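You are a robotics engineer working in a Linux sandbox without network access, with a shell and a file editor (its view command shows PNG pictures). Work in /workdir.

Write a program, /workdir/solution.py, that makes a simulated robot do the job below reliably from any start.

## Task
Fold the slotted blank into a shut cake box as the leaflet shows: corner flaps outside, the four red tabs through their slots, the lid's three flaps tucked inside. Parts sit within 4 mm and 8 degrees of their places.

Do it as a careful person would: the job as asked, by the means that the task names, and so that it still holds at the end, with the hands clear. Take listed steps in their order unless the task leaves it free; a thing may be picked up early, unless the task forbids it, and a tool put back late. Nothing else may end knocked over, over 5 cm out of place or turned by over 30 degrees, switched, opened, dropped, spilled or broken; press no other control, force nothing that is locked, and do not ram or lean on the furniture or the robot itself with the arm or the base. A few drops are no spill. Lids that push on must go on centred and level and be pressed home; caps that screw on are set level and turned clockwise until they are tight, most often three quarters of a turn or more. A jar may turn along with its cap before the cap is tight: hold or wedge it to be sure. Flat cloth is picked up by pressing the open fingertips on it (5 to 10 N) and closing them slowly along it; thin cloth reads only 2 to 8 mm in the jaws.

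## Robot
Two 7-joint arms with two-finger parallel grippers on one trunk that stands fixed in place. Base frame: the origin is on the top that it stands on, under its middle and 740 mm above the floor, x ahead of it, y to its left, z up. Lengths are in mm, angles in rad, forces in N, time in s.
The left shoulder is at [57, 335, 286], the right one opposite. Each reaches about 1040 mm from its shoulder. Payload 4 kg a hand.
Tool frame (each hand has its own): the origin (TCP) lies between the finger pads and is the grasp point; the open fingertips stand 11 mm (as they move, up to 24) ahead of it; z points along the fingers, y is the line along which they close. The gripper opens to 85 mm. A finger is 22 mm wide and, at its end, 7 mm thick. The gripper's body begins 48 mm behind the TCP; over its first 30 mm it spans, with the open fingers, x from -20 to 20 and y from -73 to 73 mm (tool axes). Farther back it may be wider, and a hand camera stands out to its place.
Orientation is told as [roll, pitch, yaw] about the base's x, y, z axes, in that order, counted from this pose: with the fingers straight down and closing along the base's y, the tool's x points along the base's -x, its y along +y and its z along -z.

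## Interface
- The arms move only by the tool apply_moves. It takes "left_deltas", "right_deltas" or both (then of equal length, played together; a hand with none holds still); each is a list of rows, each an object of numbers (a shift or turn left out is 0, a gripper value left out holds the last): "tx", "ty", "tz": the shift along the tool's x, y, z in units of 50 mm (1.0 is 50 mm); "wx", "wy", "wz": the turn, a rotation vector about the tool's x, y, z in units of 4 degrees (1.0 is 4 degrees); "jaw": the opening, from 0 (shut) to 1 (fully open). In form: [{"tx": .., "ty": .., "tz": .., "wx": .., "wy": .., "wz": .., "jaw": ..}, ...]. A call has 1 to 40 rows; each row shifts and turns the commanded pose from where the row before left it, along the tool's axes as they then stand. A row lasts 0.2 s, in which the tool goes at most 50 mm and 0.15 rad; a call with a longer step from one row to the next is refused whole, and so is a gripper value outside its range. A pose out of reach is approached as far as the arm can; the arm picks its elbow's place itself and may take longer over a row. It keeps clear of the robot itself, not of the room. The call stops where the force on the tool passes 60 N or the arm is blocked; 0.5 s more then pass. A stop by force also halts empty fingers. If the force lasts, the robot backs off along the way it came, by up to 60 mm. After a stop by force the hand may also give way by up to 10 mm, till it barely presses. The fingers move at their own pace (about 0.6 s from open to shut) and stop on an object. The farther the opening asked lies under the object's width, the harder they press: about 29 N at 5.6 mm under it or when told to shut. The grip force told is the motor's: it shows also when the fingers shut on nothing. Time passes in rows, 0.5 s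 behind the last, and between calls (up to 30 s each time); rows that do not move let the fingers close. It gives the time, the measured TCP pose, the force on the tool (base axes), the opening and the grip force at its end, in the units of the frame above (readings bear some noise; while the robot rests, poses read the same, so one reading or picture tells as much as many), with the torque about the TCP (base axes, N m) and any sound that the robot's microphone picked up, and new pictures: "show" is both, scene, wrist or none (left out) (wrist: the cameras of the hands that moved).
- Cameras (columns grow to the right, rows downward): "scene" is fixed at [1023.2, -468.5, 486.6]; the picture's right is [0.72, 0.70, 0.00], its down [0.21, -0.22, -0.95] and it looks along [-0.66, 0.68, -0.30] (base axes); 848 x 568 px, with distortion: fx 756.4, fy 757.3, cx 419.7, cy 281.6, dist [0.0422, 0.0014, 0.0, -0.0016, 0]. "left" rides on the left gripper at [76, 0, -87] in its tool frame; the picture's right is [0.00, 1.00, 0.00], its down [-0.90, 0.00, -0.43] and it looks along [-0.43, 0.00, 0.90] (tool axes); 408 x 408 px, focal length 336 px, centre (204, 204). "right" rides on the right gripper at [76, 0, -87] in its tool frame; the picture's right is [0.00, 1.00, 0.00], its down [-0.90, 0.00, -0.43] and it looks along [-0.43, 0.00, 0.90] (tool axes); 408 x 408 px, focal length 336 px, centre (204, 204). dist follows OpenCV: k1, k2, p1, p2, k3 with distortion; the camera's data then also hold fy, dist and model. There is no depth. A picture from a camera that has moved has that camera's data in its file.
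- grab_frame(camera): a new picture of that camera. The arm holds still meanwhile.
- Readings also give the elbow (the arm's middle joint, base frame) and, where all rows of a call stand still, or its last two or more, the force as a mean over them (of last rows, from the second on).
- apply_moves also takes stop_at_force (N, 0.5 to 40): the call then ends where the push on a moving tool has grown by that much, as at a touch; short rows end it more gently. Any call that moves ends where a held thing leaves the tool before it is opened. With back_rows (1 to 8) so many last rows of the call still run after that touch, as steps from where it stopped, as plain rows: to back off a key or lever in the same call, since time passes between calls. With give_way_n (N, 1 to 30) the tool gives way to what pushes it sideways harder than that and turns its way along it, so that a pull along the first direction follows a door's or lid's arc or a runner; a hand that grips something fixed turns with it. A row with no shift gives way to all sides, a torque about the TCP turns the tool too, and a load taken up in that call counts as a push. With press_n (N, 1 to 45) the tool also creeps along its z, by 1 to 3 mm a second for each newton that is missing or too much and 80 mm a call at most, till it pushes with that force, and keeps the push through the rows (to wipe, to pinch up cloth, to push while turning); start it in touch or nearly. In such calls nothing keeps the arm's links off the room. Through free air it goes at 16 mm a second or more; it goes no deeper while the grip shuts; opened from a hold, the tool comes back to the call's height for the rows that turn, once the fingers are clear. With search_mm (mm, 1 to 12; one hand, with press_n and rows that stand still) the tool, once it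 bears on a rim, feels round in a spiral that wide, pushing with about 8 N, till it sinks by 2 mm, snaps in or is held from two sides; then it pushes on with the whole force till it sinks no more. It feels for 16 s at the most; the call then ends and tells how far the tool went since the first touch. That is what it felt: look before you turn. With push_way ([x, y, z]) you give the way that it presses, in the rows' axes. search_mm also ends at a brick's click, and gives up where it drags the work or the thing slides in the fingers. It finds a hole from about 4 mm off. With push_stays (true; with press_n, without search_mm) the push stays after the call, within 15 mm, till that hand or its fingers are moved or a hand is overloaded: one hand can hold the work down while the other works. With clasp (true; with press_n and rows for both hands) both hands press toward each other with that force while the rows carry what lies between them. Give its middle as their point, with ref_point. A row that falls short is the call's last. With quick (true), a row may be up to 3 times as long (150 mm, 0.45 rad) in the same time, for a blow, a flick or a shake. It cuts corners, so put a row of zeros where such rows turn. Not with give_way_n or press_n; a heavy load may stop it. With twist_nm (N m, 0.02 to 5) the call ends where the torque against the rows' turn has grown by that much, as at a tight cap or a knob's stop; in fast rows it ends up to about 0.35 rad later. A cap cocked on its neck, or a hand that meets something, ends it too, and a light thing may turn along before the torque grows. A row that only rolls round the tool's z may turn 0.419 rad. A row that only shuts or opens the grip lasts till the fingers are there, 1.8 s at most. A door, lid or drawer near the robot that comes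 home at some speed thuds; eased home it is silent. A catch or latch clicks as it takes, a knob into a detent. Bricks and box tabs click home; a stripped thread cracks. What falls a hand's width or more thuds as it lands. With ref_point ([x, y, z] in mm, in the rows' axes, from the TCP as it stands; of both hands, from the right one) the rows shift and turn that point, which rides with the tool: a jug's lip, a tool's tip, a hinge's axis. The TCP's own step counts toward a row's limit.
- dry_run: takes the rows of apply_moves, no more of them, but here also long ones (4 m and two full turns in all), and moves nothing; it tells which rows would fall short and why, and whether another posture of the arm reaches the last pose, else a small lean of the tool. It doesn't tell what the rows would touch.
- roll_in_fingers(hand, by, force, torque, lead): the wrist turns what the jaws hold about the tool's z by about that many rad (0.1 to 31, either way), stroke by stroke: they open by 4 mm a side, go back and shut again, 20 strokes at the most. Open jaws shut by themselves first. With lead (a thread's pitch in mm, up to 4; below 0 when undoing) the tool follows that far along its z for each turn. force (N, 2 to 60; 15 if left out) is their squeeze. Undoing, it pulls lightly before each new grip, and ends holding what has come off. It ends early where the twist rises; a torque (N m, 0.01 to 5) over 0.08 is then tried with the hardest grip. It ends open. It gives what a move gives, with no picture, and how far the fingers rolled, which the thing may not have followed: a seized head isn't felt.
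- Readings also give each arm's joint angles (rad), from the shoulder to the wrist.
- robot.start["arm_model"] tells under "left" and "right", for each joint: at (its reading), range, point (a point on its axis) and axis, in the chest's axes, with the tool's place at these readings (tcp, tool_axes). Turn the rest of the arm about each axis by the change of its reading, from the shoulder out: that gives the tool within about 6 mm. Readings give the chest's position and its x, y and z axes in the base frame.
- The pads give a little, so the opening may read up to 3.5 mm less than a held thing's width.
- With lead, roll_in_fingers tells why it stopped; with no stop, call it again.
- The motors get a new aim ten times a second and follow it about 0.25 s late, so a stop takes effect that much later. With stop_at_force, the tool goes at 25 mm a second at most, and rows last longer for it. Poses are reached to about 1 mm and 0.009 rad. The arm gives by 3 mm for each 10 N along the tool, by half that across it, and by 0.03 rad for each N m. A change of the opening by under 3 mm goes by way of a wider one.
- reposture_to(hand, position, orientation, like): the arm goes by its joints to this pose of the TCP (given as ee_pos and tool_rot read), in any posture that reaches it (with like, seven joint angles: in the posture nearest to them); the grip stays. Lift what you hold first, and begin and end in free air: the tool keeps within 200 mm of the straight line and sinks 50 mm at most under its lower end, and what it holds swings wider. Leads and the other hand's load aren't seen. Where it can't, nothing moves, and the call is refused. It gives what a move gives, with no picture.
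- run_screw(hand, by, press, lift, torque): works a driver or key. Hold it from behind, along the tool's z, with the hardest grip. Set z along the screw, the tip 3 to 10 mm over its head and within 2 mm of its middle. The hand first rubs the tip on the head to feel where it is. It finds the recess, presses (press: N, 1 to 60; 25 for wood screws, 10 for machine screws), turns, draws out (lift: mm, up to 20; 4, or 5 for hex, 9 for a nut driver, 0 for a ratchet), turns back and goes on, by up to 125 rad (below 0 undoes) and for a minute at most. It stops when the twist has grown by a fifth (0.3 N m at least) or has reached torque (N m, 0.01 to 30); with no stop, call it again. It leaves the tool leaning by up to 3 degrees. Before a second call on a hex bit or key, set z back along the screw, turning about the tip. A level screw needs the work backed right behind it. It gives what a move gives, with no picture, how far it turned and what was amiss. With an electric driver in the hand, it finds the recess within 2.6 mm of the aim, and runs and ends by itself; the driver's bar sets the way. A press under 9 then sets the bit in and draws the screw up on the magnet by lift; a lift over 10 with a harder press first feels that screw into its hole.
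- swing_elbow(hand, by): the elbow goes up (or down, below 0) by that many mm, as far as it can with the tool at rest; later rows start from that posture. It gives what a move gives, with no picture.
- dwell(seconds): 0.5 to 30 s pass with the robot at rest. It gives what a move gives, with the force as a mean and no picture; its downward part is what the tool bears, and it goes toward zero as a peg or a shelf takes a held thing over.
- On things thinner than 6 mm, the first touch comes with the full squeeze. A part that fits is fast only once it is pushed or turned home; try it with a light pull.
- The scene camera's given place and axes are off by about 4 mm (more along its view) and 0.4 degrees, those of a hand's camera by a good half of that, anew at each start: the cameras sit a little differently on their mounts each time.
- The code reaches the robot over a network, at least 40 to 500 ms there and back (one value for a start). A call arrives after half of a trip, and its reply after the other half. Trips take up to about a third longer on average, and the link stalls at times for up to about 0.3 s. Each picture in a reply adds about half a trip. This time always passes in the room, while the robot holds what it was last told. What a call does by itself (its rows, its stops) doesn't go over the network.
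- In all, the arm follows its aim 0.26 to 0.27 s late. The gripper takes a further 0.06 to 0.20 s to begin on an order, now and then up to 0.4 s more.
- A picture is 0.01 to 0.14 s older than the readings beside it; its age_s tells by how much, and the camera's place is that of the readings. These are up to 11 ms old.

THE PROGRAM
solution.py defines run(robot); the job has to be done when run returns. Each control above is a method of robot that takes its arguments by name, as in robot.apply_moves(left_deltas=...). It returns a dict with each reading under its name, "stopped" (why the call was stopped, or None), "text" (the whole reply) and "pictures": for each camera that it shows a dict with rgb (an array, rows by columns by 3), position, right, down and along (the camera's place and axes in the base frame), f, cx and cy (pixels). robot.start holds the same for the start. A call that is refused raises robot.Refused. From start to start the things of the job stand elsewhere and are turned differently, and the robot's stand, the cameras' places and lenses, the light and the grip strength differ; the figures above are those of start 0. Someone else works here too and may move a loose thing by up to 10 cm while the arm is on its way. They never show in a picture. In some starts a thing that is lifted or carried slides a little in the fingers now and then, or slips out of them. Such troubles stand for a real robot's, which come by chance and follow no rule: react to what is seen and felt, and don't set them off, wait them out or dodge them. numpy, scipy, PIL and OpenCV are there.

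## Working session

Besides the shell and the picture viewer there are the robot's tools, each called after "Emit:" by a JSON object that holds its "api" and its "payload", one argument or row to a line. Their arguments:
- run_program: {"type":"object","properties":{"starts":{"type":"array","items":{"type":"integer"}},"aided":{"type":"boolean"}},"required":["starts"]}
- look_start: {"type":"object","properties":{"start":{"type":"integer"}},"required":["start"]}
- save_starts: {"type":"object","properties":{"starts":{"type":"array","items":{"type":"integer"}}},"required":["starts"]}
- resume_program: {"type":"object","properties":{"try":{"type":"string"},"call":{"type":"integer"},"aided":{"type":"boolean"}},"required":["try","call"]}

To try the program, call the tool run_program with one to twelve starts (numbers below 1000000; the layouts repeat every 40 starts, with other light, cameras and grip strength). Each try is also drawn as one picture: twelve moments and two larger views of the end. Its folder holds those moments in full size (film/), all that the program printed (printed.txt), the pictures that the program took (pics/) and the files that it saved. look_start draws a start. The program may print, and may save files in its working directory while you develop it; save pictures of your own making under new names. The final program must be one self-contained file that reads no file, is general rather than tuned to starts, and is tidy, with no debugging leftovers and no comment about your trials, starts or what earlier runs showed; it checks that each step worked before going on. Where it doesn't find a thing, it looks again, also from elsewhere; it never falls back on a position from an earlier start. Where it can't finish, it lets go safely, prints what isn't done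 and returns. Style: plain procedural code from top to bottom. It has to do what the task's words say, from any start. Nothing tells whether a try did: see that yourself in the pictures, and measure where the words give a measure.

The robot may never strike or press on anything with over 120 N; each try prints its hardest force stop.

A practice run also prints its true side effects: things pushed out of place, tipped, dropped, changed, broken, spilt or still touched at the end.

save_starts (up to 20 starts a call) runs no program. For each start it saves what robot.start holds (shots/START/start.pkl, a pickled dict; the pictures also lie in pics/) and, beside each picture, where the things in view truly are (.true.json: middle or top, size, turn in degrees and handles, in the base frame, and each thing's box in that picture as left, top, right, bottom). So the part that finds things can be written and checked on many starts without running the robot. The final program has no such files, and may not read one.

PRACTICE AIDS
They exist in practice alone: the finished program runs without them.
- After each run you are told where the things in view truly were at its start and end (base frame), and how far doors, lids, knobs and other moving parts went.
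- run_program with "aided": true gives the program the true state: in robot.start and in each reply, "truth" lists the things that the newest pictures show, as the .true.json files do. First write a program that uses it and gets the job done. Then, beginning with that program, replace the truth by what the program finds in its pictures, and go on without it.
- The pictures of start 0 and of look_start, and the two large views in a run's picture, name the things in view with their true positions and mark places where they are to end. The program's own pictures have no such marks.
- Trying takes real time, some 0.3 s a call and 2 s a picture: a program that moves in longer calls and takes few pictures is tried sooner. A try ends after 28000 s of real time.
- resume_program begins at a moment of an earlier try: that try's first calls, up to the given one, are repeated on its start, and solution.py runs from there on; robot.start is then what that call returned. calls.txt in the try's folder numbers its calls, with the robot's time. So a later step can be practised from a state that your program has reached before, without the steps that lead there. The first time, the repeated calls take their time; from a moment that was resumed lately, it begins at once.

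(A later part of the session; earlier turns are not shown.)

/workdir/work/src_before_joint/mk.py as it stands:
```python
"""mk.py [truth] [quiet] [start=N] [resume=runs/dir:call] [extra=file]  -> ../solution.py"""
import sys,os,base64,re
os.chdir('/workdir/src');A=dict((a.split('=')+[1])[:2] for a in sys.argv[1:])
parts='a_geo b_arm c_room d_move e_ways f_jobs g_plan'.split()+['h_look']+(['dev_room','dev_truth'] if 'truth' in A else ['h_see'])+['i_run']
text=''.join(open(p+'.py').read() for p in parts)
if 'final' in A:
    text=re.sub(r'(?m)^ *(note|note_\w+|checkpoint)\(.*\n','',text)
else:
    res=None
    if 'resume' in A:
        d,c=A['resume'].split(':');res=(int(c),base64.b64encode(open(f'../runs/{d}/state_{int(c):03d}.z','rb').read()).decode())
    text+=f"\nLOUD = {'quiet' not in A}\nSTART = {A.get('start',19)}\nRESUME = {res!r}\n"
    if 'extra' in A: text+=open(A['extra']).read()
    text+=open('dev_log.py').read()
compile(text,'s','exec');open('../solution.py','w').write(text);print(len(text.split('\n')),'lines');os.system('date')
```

```bash
cd /workdir/src; cat mk.py; cat a_geo.py b_arm.py
```

```text
"""mk.py [final] [quiet] [resume=dir:call] [extra=file]  -> ../solution.py"""
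import sys,os,base64,re
os.chdir('/workdir/src');A=dict((a.split('=')+[1])[:2] for a in sys.argv[1:])
parts='a_geo b_arm c_room d_move e_ways f_jobs g_plan h_eye h_card h_room h_look i_run'.split()
text='\n\n\n'.join(open(p+'.py').read().strip('\n') for p in parts)+'\n'
if 'final' in A:
    text=re.sub(r'(?m)^ *(note|note_\w+|checkpoint)\(.*\n','',text)
else:
    res=None
    if 'resume' in A:
        d,c=A['resume'].split(':');res=(int(c),base64.b64encode(open(f'../runs/{d}/state_{int(c):03d}.z','rb').read()).decode())
    text+=f"\nLOUD = {'quiet' not in A}\nRESUME = {res!r}\n"
    text+=open('dev_log.py').read()
    if 'extra' in A: text+=open(A['extra']).read()
compile(text,'s','exec');open('../solution.py','w').write(text);print(len(text.split('\n')),'lines');os.system('date')
"""Folds the slotted blank into a shut cake box, following the leaflet.

Lengths are in mm and card angles in degrees. Poses are 4 x 4 matrices. The blank's own
frame lies on the table under the middle of its base, x to the right and y toward the lid.
"""
import contextlib
import itertools

import cv2
import numpy as np
from scipy import ndimage
from scipy.spatial import cKDTree
from scipy.spatial.transform import Rotation

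X, Y, Z = np.eye(3)
HANDS = ('left', 'right')
OTHER = {'left': 'right', 'right': 'left'}
SIDES = {'left': -1, 'right': 1}


# ---------------------------------------------------------------- geometry

def unit(v):
    v = np.asarray(v, float)
    return v / np.maximum(np.linalg.norm(v, axis=-1, keepdims=True), 1e-12)


def turn(axis, degrees):
    return Rotation.from_rotvec(np.radians(degrees) * unit(axis)).as_matrix()


def pose(position, axes=np.eye(3)):
    matrix = np.eye(4)
    matrix[:3, :3], matrix[:3, 3] = axes, position
    return matrix


def moved(matrix, points):
    return np.asarray(points, float) @ np.swapaxes(matrix[..., :3, :3], -1, -2) + matrix[..., None, :3, 3]


def on_table(places):
    """The poses of places (x, y, yaw in degrees) on the table."""
    places = np.asarray(places, float)
    poses = np.tile(np.eye(4), (*places.shape[:-1], 1, 1))
    cosine, sine = np.cos(np.radians(places[..., 2])), np.sin(np.radians(places[..., 2]))
    poses[..., 0, 0], poses[..., 0, 1], poses[..., 1, 0], poses[..., 1, 1] = cosine, -sine, sine, cosine
    poses[..., :2, 3] = places[..., :2]
    return poses


def place_of(ground):
    return np.array([*ground[:2, 3], np.degrees(np.arctan2(ground[1, 0], ground[0, 0]))])


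def axes_from(z, x):
    z = unit(z)
    x = unit(x - z * (x @ z))
    return np.column_stack([x, np.cross(z, x), z])


def thinned(points, spacing):
    return points[np.unique(np.rint(points / spacing), axis=0, return_index=True)[1]]


def wrap(degrees):
    return (degrees + 180) % 360 - 180


def apart(a, b):
    """Distance in mm and angle in rad between two poses."""
    cosine = (np.trace(a[:3, :3].T @ b[:3, :3]) - 1) / 2
    return np.linalg.norm(a[:3, 3] - b[:3, 3]), np.arccos(np.clip(cosine, -1, 1))


def between(a, b, mm, rad):
    """Evenly spaced poses after a, up to and including b."""
    distance, angle = apart(a, b)
    count = int(max(1, np.ceil(distance / mm), np.ceil(angle / rad)))
    shares = np.arange(1, count + 1)[:, None] / count
    spin = Rotation.from_matrix(a[:3, :3].T @ b[:3, :3]).as_rotvec()
    poses = np.tile(np.eye(4), (count, 1, 1))
    poses[:, :3, :3] = a[:3, :3] @ Rotation.from_rotvec(shares * spin).as_matrix()
    poses[:, :3, 3] = a[:3, 3] + shares * (b[:3, 3] - a[:3, 3])
    return list(poses)


# ---------------------------------------------------------------- the blank

# Each panel: its parent, the start of its crease there, the directions along and out from
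# the crease, and its outline in those two directions.
PANELS = {'base': (None, (0, 0), (1, 0), (0, 1), [(-69, -61), (69, -61), (69, 61), (-69, 61)])}
PANELS['front wall'] = ('base', (0, -61), (1, 0), (0, -1), [(-70.7, 0), (70.7, 0), (70.7, 66.5), (-70.7, 66.5)])
PANELS['back wall'] = ('base', (0, 61), (1, 0), (0, 1), [(-71, 0), (71, 0), (71, 67), (-71, 67)])
PANELS['lid'] = ('back wall', (0, 67), (1, 0), (0, 1), [(-66.6, 0), (66.6, 0), (66.6, 120), (-66.6, 120)])
PANELS['tuck flap'] = ('lid', (0, 120), (1, 0), (0, 1), [(-63, 0), (63, 0), (63, 13), (56.5, 19.6), (-56.5, 19.6), (-63, 13)])
for side, sign in SIDES.items():
    PANELS[f'{side} wall'] = ('base', (69 * sign, 0), (0, 1), (sign, 0), [(-59.7, 0), (59.7, 0), (59.7, 66.7), (-59.7, 66.7)])
    PANELS[f'{side} dust flap'] = ('lid', (66.6 * sign, 0), (0, 1), (sign, 0), [(1.8, 0), (116.8, 0), (62.2, 60.7)])
    for end in ('front', 'back'):
        PANELS[f'{end} {side} corner flap'] = (f'{end} wall', (71 * sign, 0), (0, 1), (sign, 0),
                                               [(2, 0), (65.7, 0), (64.7, 17.3), (42.5, 29.7), (4.3, 29.7)])
        PANELS[f'{end} {side} tab'] = (f'{end} {side} corner flap', (0, 30), (1, 0), (0, 1),
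                                       [(9.8, 0), (28.6, 0), (28.6, 5), (25.2, 11.3), (13.7, 11.3), (9.8, 5)])

# A shape gives every crease's angle, and how far the tray is tipped on to its back wall.
FLAT = {'tipped': 0, 'front wall': 12, 'back wall': 0, 'lid': 0, 'tuck flap': 16}
for side in SIDES:
    FLAT.update({f'{side} wall': 14, f'{side} dust flap': 14})
    for end in ('front', 'back'):
        FLAT.update({f'{end} {side} corner flap': 10, f'{end} {side} tab': 16})


def panel_frames(shape):
    """Each panel's frame: x along its crease, y out from it, z out of its inner face."""
    frames = {'base': pose([0, 61, 1], turn(X, -shape['tipped'])) @ pose([0, -61, 0])}
    for name, (parent, start, along, out, _) in PANELS.items():
        if parent:
            cosine, sine = np.cos(np.radians(shape[name])), np.sin(np.radians(shape[name]))
            frames[name] = frames[parent] @ np.array([[along[0], out[0] * cosine, -out[0] * sine, start[0]],
                                                      [along[1], out[1] * cosine, -out[1] * sine, start[1]],
                                                      [0, sine, cosine, 0], [0, 0, 0, 1]])
    return frames


def outline_dots(outline, step):
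    """Points round an outline and on a coarser grid inside it."""
    corners = np.array(outline, float)
    dots = [np.linspace(a, b, int(np.linalg.norm(b - a) / step) + 1, endpoint=False)
            for a, b in zip(corners, np.roll(corners, -1, 0))]
    low, high = corners.min(0), corners.max(0)
    for dot in itertools.product(*[np.arange(low[i] + 2 * step, high[i] - step, 2 * step) for i in (0, 1)]):
        if cv2.pointPolygonTest(corners.astype('f4'), dot, False) > 0:
            dots.append([dot])
    return np.pad(np.vstack(dots), ((0, 0), (0, 1)))


DOTS = {name: outline_dots(panel[4], 8) for name, panel in PANELS.items()}


def card_dots(shape, names=tuple(PANELS)):
    frames = panel_frames(shape)
    return np.vstack([moved(frames[name], DOTS[name]) for name in names])


# ---------------------------------------------------------------- the arms

SHOULDER = {'left': np.array([60, 330, 285.7]), 'right': np.array([60, -330, 285.7])}
JOINT_SIGN = {'left': np.array([-1, 1, 1, 1, 1, 1, 1]), 'right': np.array([1, 1, -1, 1, -1, 1, -1])}
UPPER_ARM, FOREARM, WRIST_TO_TCP = 420.8, 314.4, 309.5
JOINT_LOW = np.array([-3.054, -2.199, -3.054, 0.035, -3.054, -2.042, -3.054])
JOINT_HIGH = np.array([3.054, 2.199, 3.054, 2.531, 3.054, 2.042, 3.054])
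JOINT_SPARE = np.array([0.1, 0.1, 0.25, 0.035, 0.12, 0.08, 0.12])
TOOL_DOWN = np.diag([-1.0, 1.0, -1.0])
FULLY_OPEN = 85.0

# Balls that cover a hand with shut fingers: x, y, z from the TCP, radius, and the share of
# the opening by which each moves outward.
HAND_BALLS = np.array([
    (0, 1, 13, 12, .5), (0, -1, 13, 12, -.5), (0, 6, -6, 17, .5), (0, -6, -6, 17, -.5),
    (0, 16, -30, 23, .45), (0, -16, -30, 23, -.45), (0, 38, -62, 26, .12), (0, -38, -62, 26, -.12),
    (0, 0, -85, 40, 0), (-30, 0, -98, 30, 0), (80, 0, -98, 31, 0), (52, 0, -128, 22, 0), (0, 0, -135, 44, 0),
    (52, 24, -178, 28, 0), (52, -24, -178, 28, 0), (0, 0, -185, 46, 0), (0, 0, -240, 47, 0), (0, 0, -305, 56, 0)])
FINGER_BALLS = 8
RADII = np.r_[HAND_BALLS[:, 3], 50, 50, 50, 50, 58, 50, 50, 50]
# The elbow is wider along its axis, which counts where the two arms pass each other.
PASSING_RADII = RADII + np.r_[[0] * (len(HAND_BALLS) + 2), 10, 22, 18, 8, 0, 0]
BASE_BALLS = np.array([(*SHOULDER[hand][:2], z) for hand in HANDS for z in range(35, 290, 15)])
ARM = {hand: {} for hand in HANDS}


def fingertips_ahead(opening):
    return float(np.interp(opening, [0, 20, 42, 64, 85], [24, 23.9, 22.2, 17.8, 10.7]))


def tool_at(tip, axes, opening=0):
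    """The tool pose that has the middle of its fingertips at this point."""
    return pose(tip - axes[:, 2] * fingertips_ahead(opening), axes)


def drawn_back(tool, mm):
    return tool @ pose([0, 0, -mm])


def finger_corners(axes, opening=0):
    """The corners of both fingertips, from their middle; the first four are the +y finger's."""
    return np.array([(x, finger * (opening / 2 + y), 0)
                     for finger in (1, -1) for y in (0, 7) for x in (-11, 11)]) @ axes.T


def hand_balls(tools, opening):
    centres = HAND_BALLS[:, :3] + np.outer(HAND_BALLS[:, 4] * opening, Y)
    centres[:6, 2] += fingertips_ahead(opening) - 24
    return moved(tools, centres)


def arm_balls(hand, tools, elbows, opening):
    """Centres of the balls that cover the hand, the forearm and the upper arm."""
    wrists = tools[..., :3, 3] - WRIST_TO_TCP * tools[..., :3, 2]
    forearm = [elbows + share * (wrists - elbows) for share in (0.8, 0.6, 0.4, 0.2, 0)]
    upper = [elbows + share * (SHOULDER[hand] - elbows) for share in (0.18, 0.36, 0.54)]
    return np.concatenate([hand_balls(tools, opening), np.stack(forearm + upper, -2)], -2)


def gap_between(balls, others):
    """The least gap between two sets of balls (whole arms or only hands)."""
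    square = ((balls ** 2).sum(-1)[..., :, None] + (others ** 2).sum(-1)[..., None, :]
              - 2 * balls @ np.swapaxes(others, -1, -2))
    radii = PASSING_RADII[:balls.shape[-2], None] + PASSING_RADII[:others.shape[-2]]
    return (np.sqrt(np.maximum(square, 0)) - radii).min((-1, -2))


def gap_to_dots(tools, opening, dots, fingers=True):
    """The least gap between each tool pose's hand and some points, with or without its fingers."""
    local = (dots - tools[..., None, :3, 3]) @ tools[..., :3, :3]
    x, y = np.abs(local[..., 0]), np.abs(local[..., 1]) - opening / 2
    back = fingertips_ahead(opening) - local[..., 2]
    links = np.minimum(0.8 * (back - 8), 63 - 0.38 * opening)
    gap = np.maximum.reduce([x - 20, 0.8 * (y - links), 40 - back, back - 115, np.minimum(6 - y, 66 - back)])
    if fingers:
        gap = np.minimum(gap, np.maximum.reduce([x - 11, -y, 0.85 * (y - 7 - 0.6 * np.maximum(back - 4, 0)),
                                                 -back, back - 46]))
    for ball in HAND_BALLS[FINGER_BALLS:FINGER_BALLS + 5]:
        gap = np.minimum(gap, np.linalg.norm(local - ball[:3], axis=-1) - ball[3])
    return gap.min(-1)


def zyz_angles(axes):
    return (np.arctan2(axes[..., 1, 2], axes[..., 0, 2]), np.arccos(np.clip(axes[..., 2, 2], -1, 1)),
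            np.arctan2(axes[..., 2, 1], -axes[..., 2, 0]))


def twin_angles(angles, twin, signs):
    """Where twin is set, the other three angles that give the same turn, with the outer two turned by these signs."""
    first, middle, last = angles
    return first - twin * np.copysign(np.pi, signs[0]), np.where(twin, -middle, middle), last - twin * np.copysign(np.pi, signs[-1])


def usual_posture(hand, tools):
    """Joint angles and elbow places for tool poses: the elbow is up, but for the arm's chosen swivel."""
    wrists = tools[..., :3, 3] - WRIST_TO_TCP * tools[..., :3, 2]
    span = np.linalg.norm(wrists - SHOULDER[hand], axis=-1)
    ahead = unit(wrists - SHOULDER[hand])
    up, swivel = unit(Z - ahead * ahead[..., 2:]), np.radians(ARM[hand]['swivel'])
    up = up * np.cos(swivel) + np.cross(up, ahead) * np.sin(swivel)
    rise = np.arccos(np.clip((UPPER_ARM ** 2 + span ** 2 - FOREARM ** 2) / (2 * UPPER_ARM * span), -1, 1))[..., None]
    bend = np.arccos(np.clip((span ** 2 - UPPER_ARM ** 2 - FOREARM ** 2) / (2 * UPPER_ARM * FOREARM), -1, 1))
    upper, across = ahead * np.cos(rise) + up * np.sin(rise), np.cross(up, ahead)
    elbows = SHOULDER[hand] + UPPER_ARM * upper
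    fore = unit(wrists - elbows)
    shoulder = zyz_angles(np.stack([np.cross(across, upper), across, upper], -1))
    wrist = zyz_angles(np.stack([np.cross(across, fore), across, fore], -2) @ (tools[..., :3, :3] * [-1, -1, 1]))
    joints = [*twin_angles(shoulder, ARM[hand]['leans back'], (swivel, -swivel)), bend,
              *twin_angles(wrist, np.abs(wrist[0]) > 2.0, wrist)]
    return np.stack(joints, -1) * JOINT_SIGN[hand], elbows


def arm_at(hand, joints):
    """The tool poses and the elbow places at some sets of joint angles."""
    joints = joints * JOINT_SIGN[hand]
    upper = Rotation.from_euler('ZYZ', joints[:, :3]).as_matrix()
    fore = upper @ Rotation.from_rotvec(joints[:, 3:4] * Y).as_matrix()
    elbows, tools = SHOULDER[hand] + UPPER_ARM * upper[..., 2], np.tile(np.eye(4), (len(joints), 1, 1))
    tools[:, :3, :3] = fore @ Rotation.from_euler('ZYZ', joints[:, 4:]).as_matrix() * [-1, -1, 1]
    tools[:, :3, 3] = elbows + FOREARM * fore[..., 2] + WRIST_TO_TCP * tools[:, :3, 2]
    return tools, elbows


def forward(hand, joints):
    """The tool pose, the elbow and the Jacobian (m and rad) at these joint angles."""
    frame, point, axes, points = np.eye(3), SHOULDER[hand], [], []
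    for index, angle in enumerate(joints * JOINT_SIGN[hand]):
        point = point + frame[:, 2] * {3: UPPER_ARM, 4: FOREARM}.get(index, 0)
        c, s = np.cos(angle), np.sin(angle)
        axes.append(frame[:, 1 if index % 2 else 2] * JOINT_SIGN[hand][index])
        points.append(point)
        frame = frame @ ([[c, 0, s], [0, 1, 0], [-s, 0, c]] if index % 2 else [[c, -s, 0], [s, c, 0], [0, 0, 1]])
    tcp = point + WRIST_TO_TCP * frame[:, 2]
    jacobian = np.hstack([np.cross(axes, tcp - points) / 1000, axes]).T
    return pose(tcp, frame * [-1, -1, 1]), points[3], jacobian


def joint_step(hand, joints, goal):
    """The smallest change of the joints that brings the tool to a pose close by."""
    tool, _, jacobian = forward(hand, joints)
    spin = goal[:3, :3] @ tool[:3, :3].T
    error = np.r_[(goal[:3, 3] - tool[:3, 3]) / 1000, (spin - spin.T)[[2, 0, 1], [1, 2, 0]] / 2]
    return joints + jacobian.T @ np.linalg.solve(jacobian @ jacobian.T + 1e-6 * np.eye(6), error)


def joint_room(joints):
    """How far the joints are from their stops: under 0 is too near, 1 is ample."""
    return (np.minimum(joints - JOINT_LOW, JOINT_HIGH - joints) / JOINT_SPARE - 1).min(-1) / 1.5
```

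```bash
cd /workdir/src; cat c_room.py d_move.py
```

```text
# ---------------------------------------------------------------- the room

CELL = 10.0
GRID_LOW, GRID_SIZE = np.array([-350.0, -750.0, 0.0]), np.array([106, 151, 80])
GRID = GRID_LOW + CELL * np.stack(np.indices(GRID_SIZE, dtype='f4'), -1)
ROOM = {'screens': np.zeros((0, 3)), 'in doubt': False}


def gap_to_stand(points):
    """Distance to the robot's mast, its foot and the two arm bases."""
    x, y, z = points[..., 0], points[..., 1], points[..., 2]
    foot = np.maximum(np.hypot(x, y) - 55, z - 75)
    plate = np.maximum.reduce([np.abs(x + 20) - 92, np.abs(y) - 32, np.abs(z - 85) - 35])
    pole = np.hypot(x + 0.27 * np.maximum(z - 110, 0), y) - 22
    bases = np.maximum(np.hypot(x - 60, np.abs(y) - 330) - 48 - 12 * (z > 135), z - 335)
    return np.minimum.reduce([foot, plate, pole, bases])


def depth_map(inside):
    """How far each cell lies inside a region; outside it is negative."""
    cells = ndimage.distance_transform_edt(inside) - ndimage.distance_transform_edt(~inside) + 0.5 - inside
    return (CELL * cells).astype('f4')


def set_room(walls, things, table):
    """Keeps distance maps for the cells that are filled and for the table's top, and the cells that block the view."""
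    stand, ROOM['in doubt'] = gap_to_stand(GRID), False
    ROOM['things'], ROOM['table'] = depth_map(~(walls | things)), depth_map(table)[..., None]
    ROOM['fixed'], ROOM['walls'] = np.minimum(ROOM['things'], stand), np.minimum(depth_map(~walls), stand)
    solid = things | (stand < -4)
    ROOM['screens'] = thinned(GRID[solid & ~ndimage.binary_erosion(solid)], 2 * CELL)


def room_map(name, points, smooth=False):
    cells = (points - GRID_LOW) / CELL
    if smooth:
        return ndimage.map_coordinates(ROOM[name], np.moveaxis(cells, -1, 0), order=1, mode='nearest')
    cells = np.clip(np.rint(cells).astype(int), 0, np.array(ROOM[name].shape) - 1)
    return ROOM[name][cells[..., 0], cells[..., 1], cells[..., 2]]


def air_room(name, balls, smooth=False):
    """How free an arm's balls are in a map of the room: under 0 is too near, 1 is ample."""
    gaps = room_map(name, balls, smooth) - RADII
    gaps[..., FINGER_BALLS:] = np.minimum(gaps[..., FINGER_BALLS:], balls[..., FINGER_BALLS:, 2] - RADII[FINGER_BALLS:])
    return (gaps.min(-1) - 4) / 25


def card_room(dots, rests, grounds):
    """How free the card is of other things, and how well the table bears it, at these poses."""
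    dots = moved(grounds, dots)
    stand = gap_to_stand(dots) - 10
    return np.minimum.reduce([(room_map('things', dots).min(-1) - 4) / 20,
                              (room_map('table', moved(grounds, rests)).min(-1) - 4) / 15,
                              np.where(dots[..., 2] > 22, stand / 15, 1 + stand.clip(-60, 0) / 80).min(-1)])


def tool_rooms(hand, tools, name):
    joints, elbows = usual_posture(hand, tools)
    return np.minimum(joint_room(joints), air_room(name, arm_balls(hand, tools, elbows, 40)))


def choose_posture(hand):
    """Chooses the swivel that serves an arm best in this room, and its parking place. An upper arm that
    leans back under a shelf can't pass the vertical, so it stays that way."""
    arm = ARM[hand]
    arm['leans back'] = bool(arm['joints'][1] < 0 and room_map('walls', SHOULDER[hand] + UPPER_ARM * Z) < 80)
    tools = np.array([pose(spot, axes) for spot in itertools.product((130, 230, 330), range(-200, 201, 100), (40, 140))
                      for axes in PRESS_AXES])
    scores = {}
    for arm['swivel'] in (0, *range(-45, -14, 10), *range(15, 46, 10)):
        scores[arm['swivel']] = (tool_rooms(hand, tools, 'walls').clip(0, 1) ** 0.3).mean() - 0.03 * bool(arm['swivel'])
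    arm['swivel'] = max(scores, key=scores.get)
    changes = np.array(list(itertools.product((0, -60, 60), (0, -60, -120, 60), (0, -30), (0, -35, -70, 35, 70), (0, -45, 45))))
    tools = np.array([pose([325 + x, -SIDES[hand] * (260 + y), 320 + z],
                           turn(Z, toward) @ turn(Y, 24) @ turn(Z, 180 + 7 * SIDES[hand] + roll) @ TOOL_DOWN)
                      for x, y, z, toward, roll in changes])
    upright = np.abs(usual_posture(hand, tools)[0][:, 1]) < 0.12
    arm['parking'] = tools[np.argmax(tool_rooms(hand, tools, 'fixed').clip(-3, 0.8) - upright - np.abs(changes).sum(1) / 600)]
    note('posture', hand, arm['swivel'], arm['leans back'], arm['parking'][:3, 3], arm['parking'][:3, 2].round(1), tool_rooms(hand, arm['parking'], 'fixed').round(1))


def set_parking():
    """Keeps a distance map for each arm, with the other one parked."""
    for hand in HANDS:
        choose_posture(hand)
    for hand, other in OTHER.items():
        parking = ARM[other]['parking']
        ROOM[hand] = ROOM['fixed']
        for centre, radius in zip(arm_balls(other, parking, usual_posture(other, parking)[1], 30), PASSING_RADII):
            ROOM[hand] = np.minimum(ROOM[hand], np.linalg.norm(GRID - centre.astype('f4'), axis=-1) - radius)
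# ---------------------------------------------------------------- moving

FAST, STEADY, SLOW = 45.0, 12.0, 4.0
JOINT_REACH = np.array([650, 750, 550, 550, 250, 330, 120])
DICE = np.random.default_rng(0)
BOX = {'place': None, 'shape': dict(FLAT), 'pushed home': {}, 'time': 0}


def take_readings(reply):
    BOX['time'] = reply['time']
    for hand in HANDS:
        axes = Rotation.from_euler('xyz', reply[f'{hand}_tool_rot']).as_matrix() @ TOOL_DOWN
        ARM[hand].update(measured=pose(reply[f'{hand}_ee_pos'], axes), joints=np.array(reply[f'{hand}_joint angles']),
                         elbow=np.array(reply[f'{hand}_elbow']), force=np.array(reply[f'{hand}_wrist_force']),
                         gap=reply[f'{hand}_opening'])
    return reply


def standing_balls(hand):
    return arm_balls(hand, ARM[hand]['measured'], ARM[hand]['elbow'], ARM[hand]['opening'])


def play(robot, hand, path, **options):
    """Runs a path of (tool pose, opening, mm a row) steps and returns the robot's last reply."""
    arm, rows = ARM[hand], []
    for goal, opening, pace in path:
        for tool in between(arm['tool'], goal, pace, min(0.14, pace / 90)):
            step = np.linalg.inv(arm['tool']) @ tool
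            values = np.r_[step[:3, 3] / 50, Rotation.from_matrix(step[:3, :3]).as_rotvec(degrees=True) / 4]
            rows.append(dict(zip(('tx', 'ty', 'tz', 'wx', 'wy', 'wz'), values.tolist())))
            if opening != arm['opening']:
                rows[-1]['jaw'] = opening / FULLY_OPEN
            arm.update(tool=tool, opening=opening)
    for first in range(0, len(rows), 40):
        reply = take_readings(robot.apply_moves(**{f'{hand}_deltas': rows[first:first + 40]}, **options))
        note_heard(reply)
        if reply['stopped'] or 'out of reach' in reply['text']:
            arm.update(tool=arm['measured'], opening=arm['gap'])
            ROOM['in doubt'] = bool(reply['stopped'])
            raise RuntimeError(f"the {hand} hand was stopped: {reply['stopped'] or 'out of reach'}")
    return reply


def settle(robot, hand):
    """Lets a hand in the air come to rest and returns its picture. Takes over its pose if it is astray."""
    arm = ARM[hand]
    reply = play(robot, hand, [(arm['tool'], arm['opening'], SLOW)] * 2, show='wrist')
    distance, angle = apart(arm['tool'], arm['measured'])
    if distance > 2.2 or angle > 0.015:
        note('resync', (arm['measured'] - arm['tool'])[:3, 3].round(1), '%.3f' % angle)
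        arm['tool'] = arm['measured']
    return reply['pictures'][hand]


def trace(hand, joints, start, path, other=None, room=None):
    """Follows a path as the arm would. Returns the least room on the way, and the last joint angles."""
    tools, postures = [start], [joints]
    for goal, _, _ in path:
        for tool in between(tools[-1], goal, 22, 0.09):
            joints = joint_step(hand, joint_step(hand, joints, tool), tool)
            if np.abs(joints - postures[-1]).max() > 0.6 or joint_room(joints) < -0.5:
                return -1, joints
            tools.append(tool)
            postures.append(joints)
    postures = np.array(postures)
    balls = arm_balls(hand, *arm_at(hand, postures), max(step[1] for step in path))
    rooms = np.minimum(joint_room(postures), air_room(room or hand, balls))
    if other is not None:
        rooms = np.minimum(rooms, (gap_between(balls, other) - 2) / 20)
    return rooms.min(), joints


def posture_gaps(hand, postures, dots):
    """The gap, less a margin, that each posture leaves to the room, to the robot itself and to the card."""
    balls = arm_balls(hand, *arm_at(hand, postures), ARM[hand]['opening'])
    own = np.linalg.norm(balls[:, :15, None] - balls[:, None, -3:], axis=-1) - RADII[:15, None] - RADII[-1]
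    card = dots.query(balls)[0] - RADII
    return np.minimum.reduce([25 * air_room('fixed', balls, True), gap_between(balls, standing_balls(OTHER[hand])) - 12,
                              own.min((1, 2)), card.min(1) - 14, (balls[..., 2] - RADII).min(1) - 14])


def joint_distance(a, b):
    return np.linalg.norm((b - a) * JOINT_REACH, axis=-1)


def clear_part(hand, a, b, ends, dots, margin):
    """How far the joints can go straight from a toward b. Less of a gap will do near a route's tight ends."""
    steps = np.linspace(a, b, int(joint_distance(a, b) / 20) + 2)
    wanted = np.min([np.maximum(gap - 11 + joint_distance(steps, end) / 8, min(gap, 0) - 1) for end, gap in ends], 0)
    blocked = posture_gaps(hand, steps, dots) < np.minimum(wanted, margin)
    return steps[max(0, np.argmax(blocked) - 2)] if blocked.any() else b


def centred(hand, route, dots):
    """A tight route in short steps, each nudged to the middle of its gap."""
    route = route[:1] + [step for a, b in zip(route, route[1:]) for step in np.linspace(a, b, int(joint_distance(a, b) / 130) + 2)[1:]]
    for index in list(range(1, len(route) - 1)) * 15:
        postures = route[index] + DICE.normal(0, np.linspace(0, 15, 60)[:, None], (60, 7)) / JOINT_REACH
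        kinks = joint_distance(postures, (route[index - 1] + route[index + 1]) / 2)
        route[index] = postures[np.argmax(posture_gaps(hand, postures, dots).clip(None, 22) - kinks ** 2 / 500
                                          + 50 * joint_room(postures).clip(None, 0))]
    return route


def find_route(hand, start, goal, roomy):
    """Postures that lead clear of everything from one to another, or None. Random trees grow from both ends."""
    dots = cKDTree([-999 * Z] if BOX['place'] is None else moved(on_table(BOX['place']), card_dots(BOX['shape'])))
    ends = list(zip((start, goal), posture_gaps(hand, np.array([start, goal]), dots)))
    trees, spot = ([[start]], [[goal]]), goal
    for attempt in range(1500):
        margin = max(-10, 9 - attempt // 40)
        for tree in trees[::-1 if attempt % 2 else 1]:
            branch = tree[np.argmin(joint_distance(np.array([branch[-1] for branch in tree]), spot))]
            wanted, spot = spot, clear_part(hand, branch[-1], spot, ends, dots, margin)
            tree.append(branch + [spot])
        if spot is wanted:
            break
        if attempt % 3:
            spot = spot + DICE.normal(0, 150, 7) / JOINT_REACH
        else:
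            spot = start + DICE.random() * (goal - start) + DICE.normal(0, min(1.2, 0.3 + attempt / 200), 7)
        spot = spot.clip(JOINT_LOW + JOINT_SPARE, JOINT_HIGH - JOINT_SPARE)
    else:
        return None
    route = trees[0][-1] + trees[1][-1][-2::-1]
    for attempt in range(80):
        index = 1 + attempt % max(1, len(route) - 2)
        if len(route) > 2:
            before, corner, after = route[index - 1:index + 2]
            nearer = corner + DICE.random(7) * (before + DICE.random() * (after - before) - corner)
            if clear_part(hand, before, after, ends, dots, margin) is after:
                del route[index]
            elif all(clear_part(hand, end, nearer, ends, dots, margin) is nearer for end in (before, after)):
                route[index] = nearer
    return centred(hand, route, dots) if roomy or margin < 3 else route


def legs_between(hand, a, b):
    """Postures from a to b, close enough for the tool to go nearly straight from each to the next."""
    for count in itertools.count(1):
        tcps = arm_at(hand, np.linspace(a, b, 8 * count + 1))[0][:, :3, 3]
        legs = [tcps[8 * leg:8 * leg + 9] for leg in range(count)]
        if all(np.linalg.norm(leg - np.linspace(leg[0], leg[-1], 9), axis=1).max() < 140
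               and leg[[0, -1], 2].min() - leg[:, 2].min() < 30 for leg in legs):
            return list(np.linspace(a, b, count + 1)[1:])


def reposture(robot, hand, tool, joints):
    """Goes straight by the joints to a pose. Returns whether the robot took the order."""
    arm, angles = ARM[hand], Rotation.from_matrix(tool[:3, :3] @ TOOL_DOWN).as_euler('xyz')
    try:
        reply = take_readings(robot.reposture_to(hand=hand, position=tool[:3, 3].tolist(), orientation=angles.tolist(),
                                                 like=joints.tolist()))
    except robot.Refused:
        note('REFUSED', hand, arm['joints'].round(2), joints.round(2), ARM[OTHER[hand]]['joints'].round(2))
        return False
    arm['tool'] = tool if apart(tool, arm['measured'])[0] < 5 else arm['measured']
    note_leg(hand, joints, reply)
    if reply['stopped']:
        ROOM['in doubt'] = True
        raise RuntimeError(f"the {hand} arm was stopped: {reply['stopped']}")
    return True


def try_travel(robot, hand, tool, opening):
    """Takes a hand through the air to a pose, in the usual posture. Returns whether there was a way."""
    arm, goal = ARM[hand], usual_posture(hand, tool)[0]
    if opening != arm['opening']:
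        play(robot, hand, [(arm['tool'], opening, SLOW)])
    refused = False
    for _ in range(4):
        if apart(arm['tool'], tool)[0] < 5 and np.abs(arm['joints'] - goal).max() < 0.25:
            break
        route = find_route(hand, arm['joints'], goal, refused)
        if route is None:
            return False
        postures = [joints for a, b in zip(route, route[1:]) for joints in legs_between(hand, a, b)]
        note_route(hand, route, postures)
        for joints, step in zip(postures, [*arm_at(hand, np.array(postures))[0][:-1], tool]):
            refused = not reposture(robot, hand, step, joints)
            if refused or np.abs(arm['joints'] - joints).max() > 0.25:
                break
    return apart(arm['tool'], tool)[0] < 5


def travel(robot, hand, tool, opening):
    if not try_travel(robot, hand, tool, opening):
        raise RuntimeError(f'no clear way for the {hand} arm')


def park(robot, hand):
    travel(robot, hand, ARM[hand]['parking'], ARM[hand]['opening'])


def park_both(robot):
    for hand in sorted(HANDS, key=lambda hand: apart(ARM[hand]['tool'], ARM[OTHER[hand]]['parking'])[0]):
        park(robot, hand)
```

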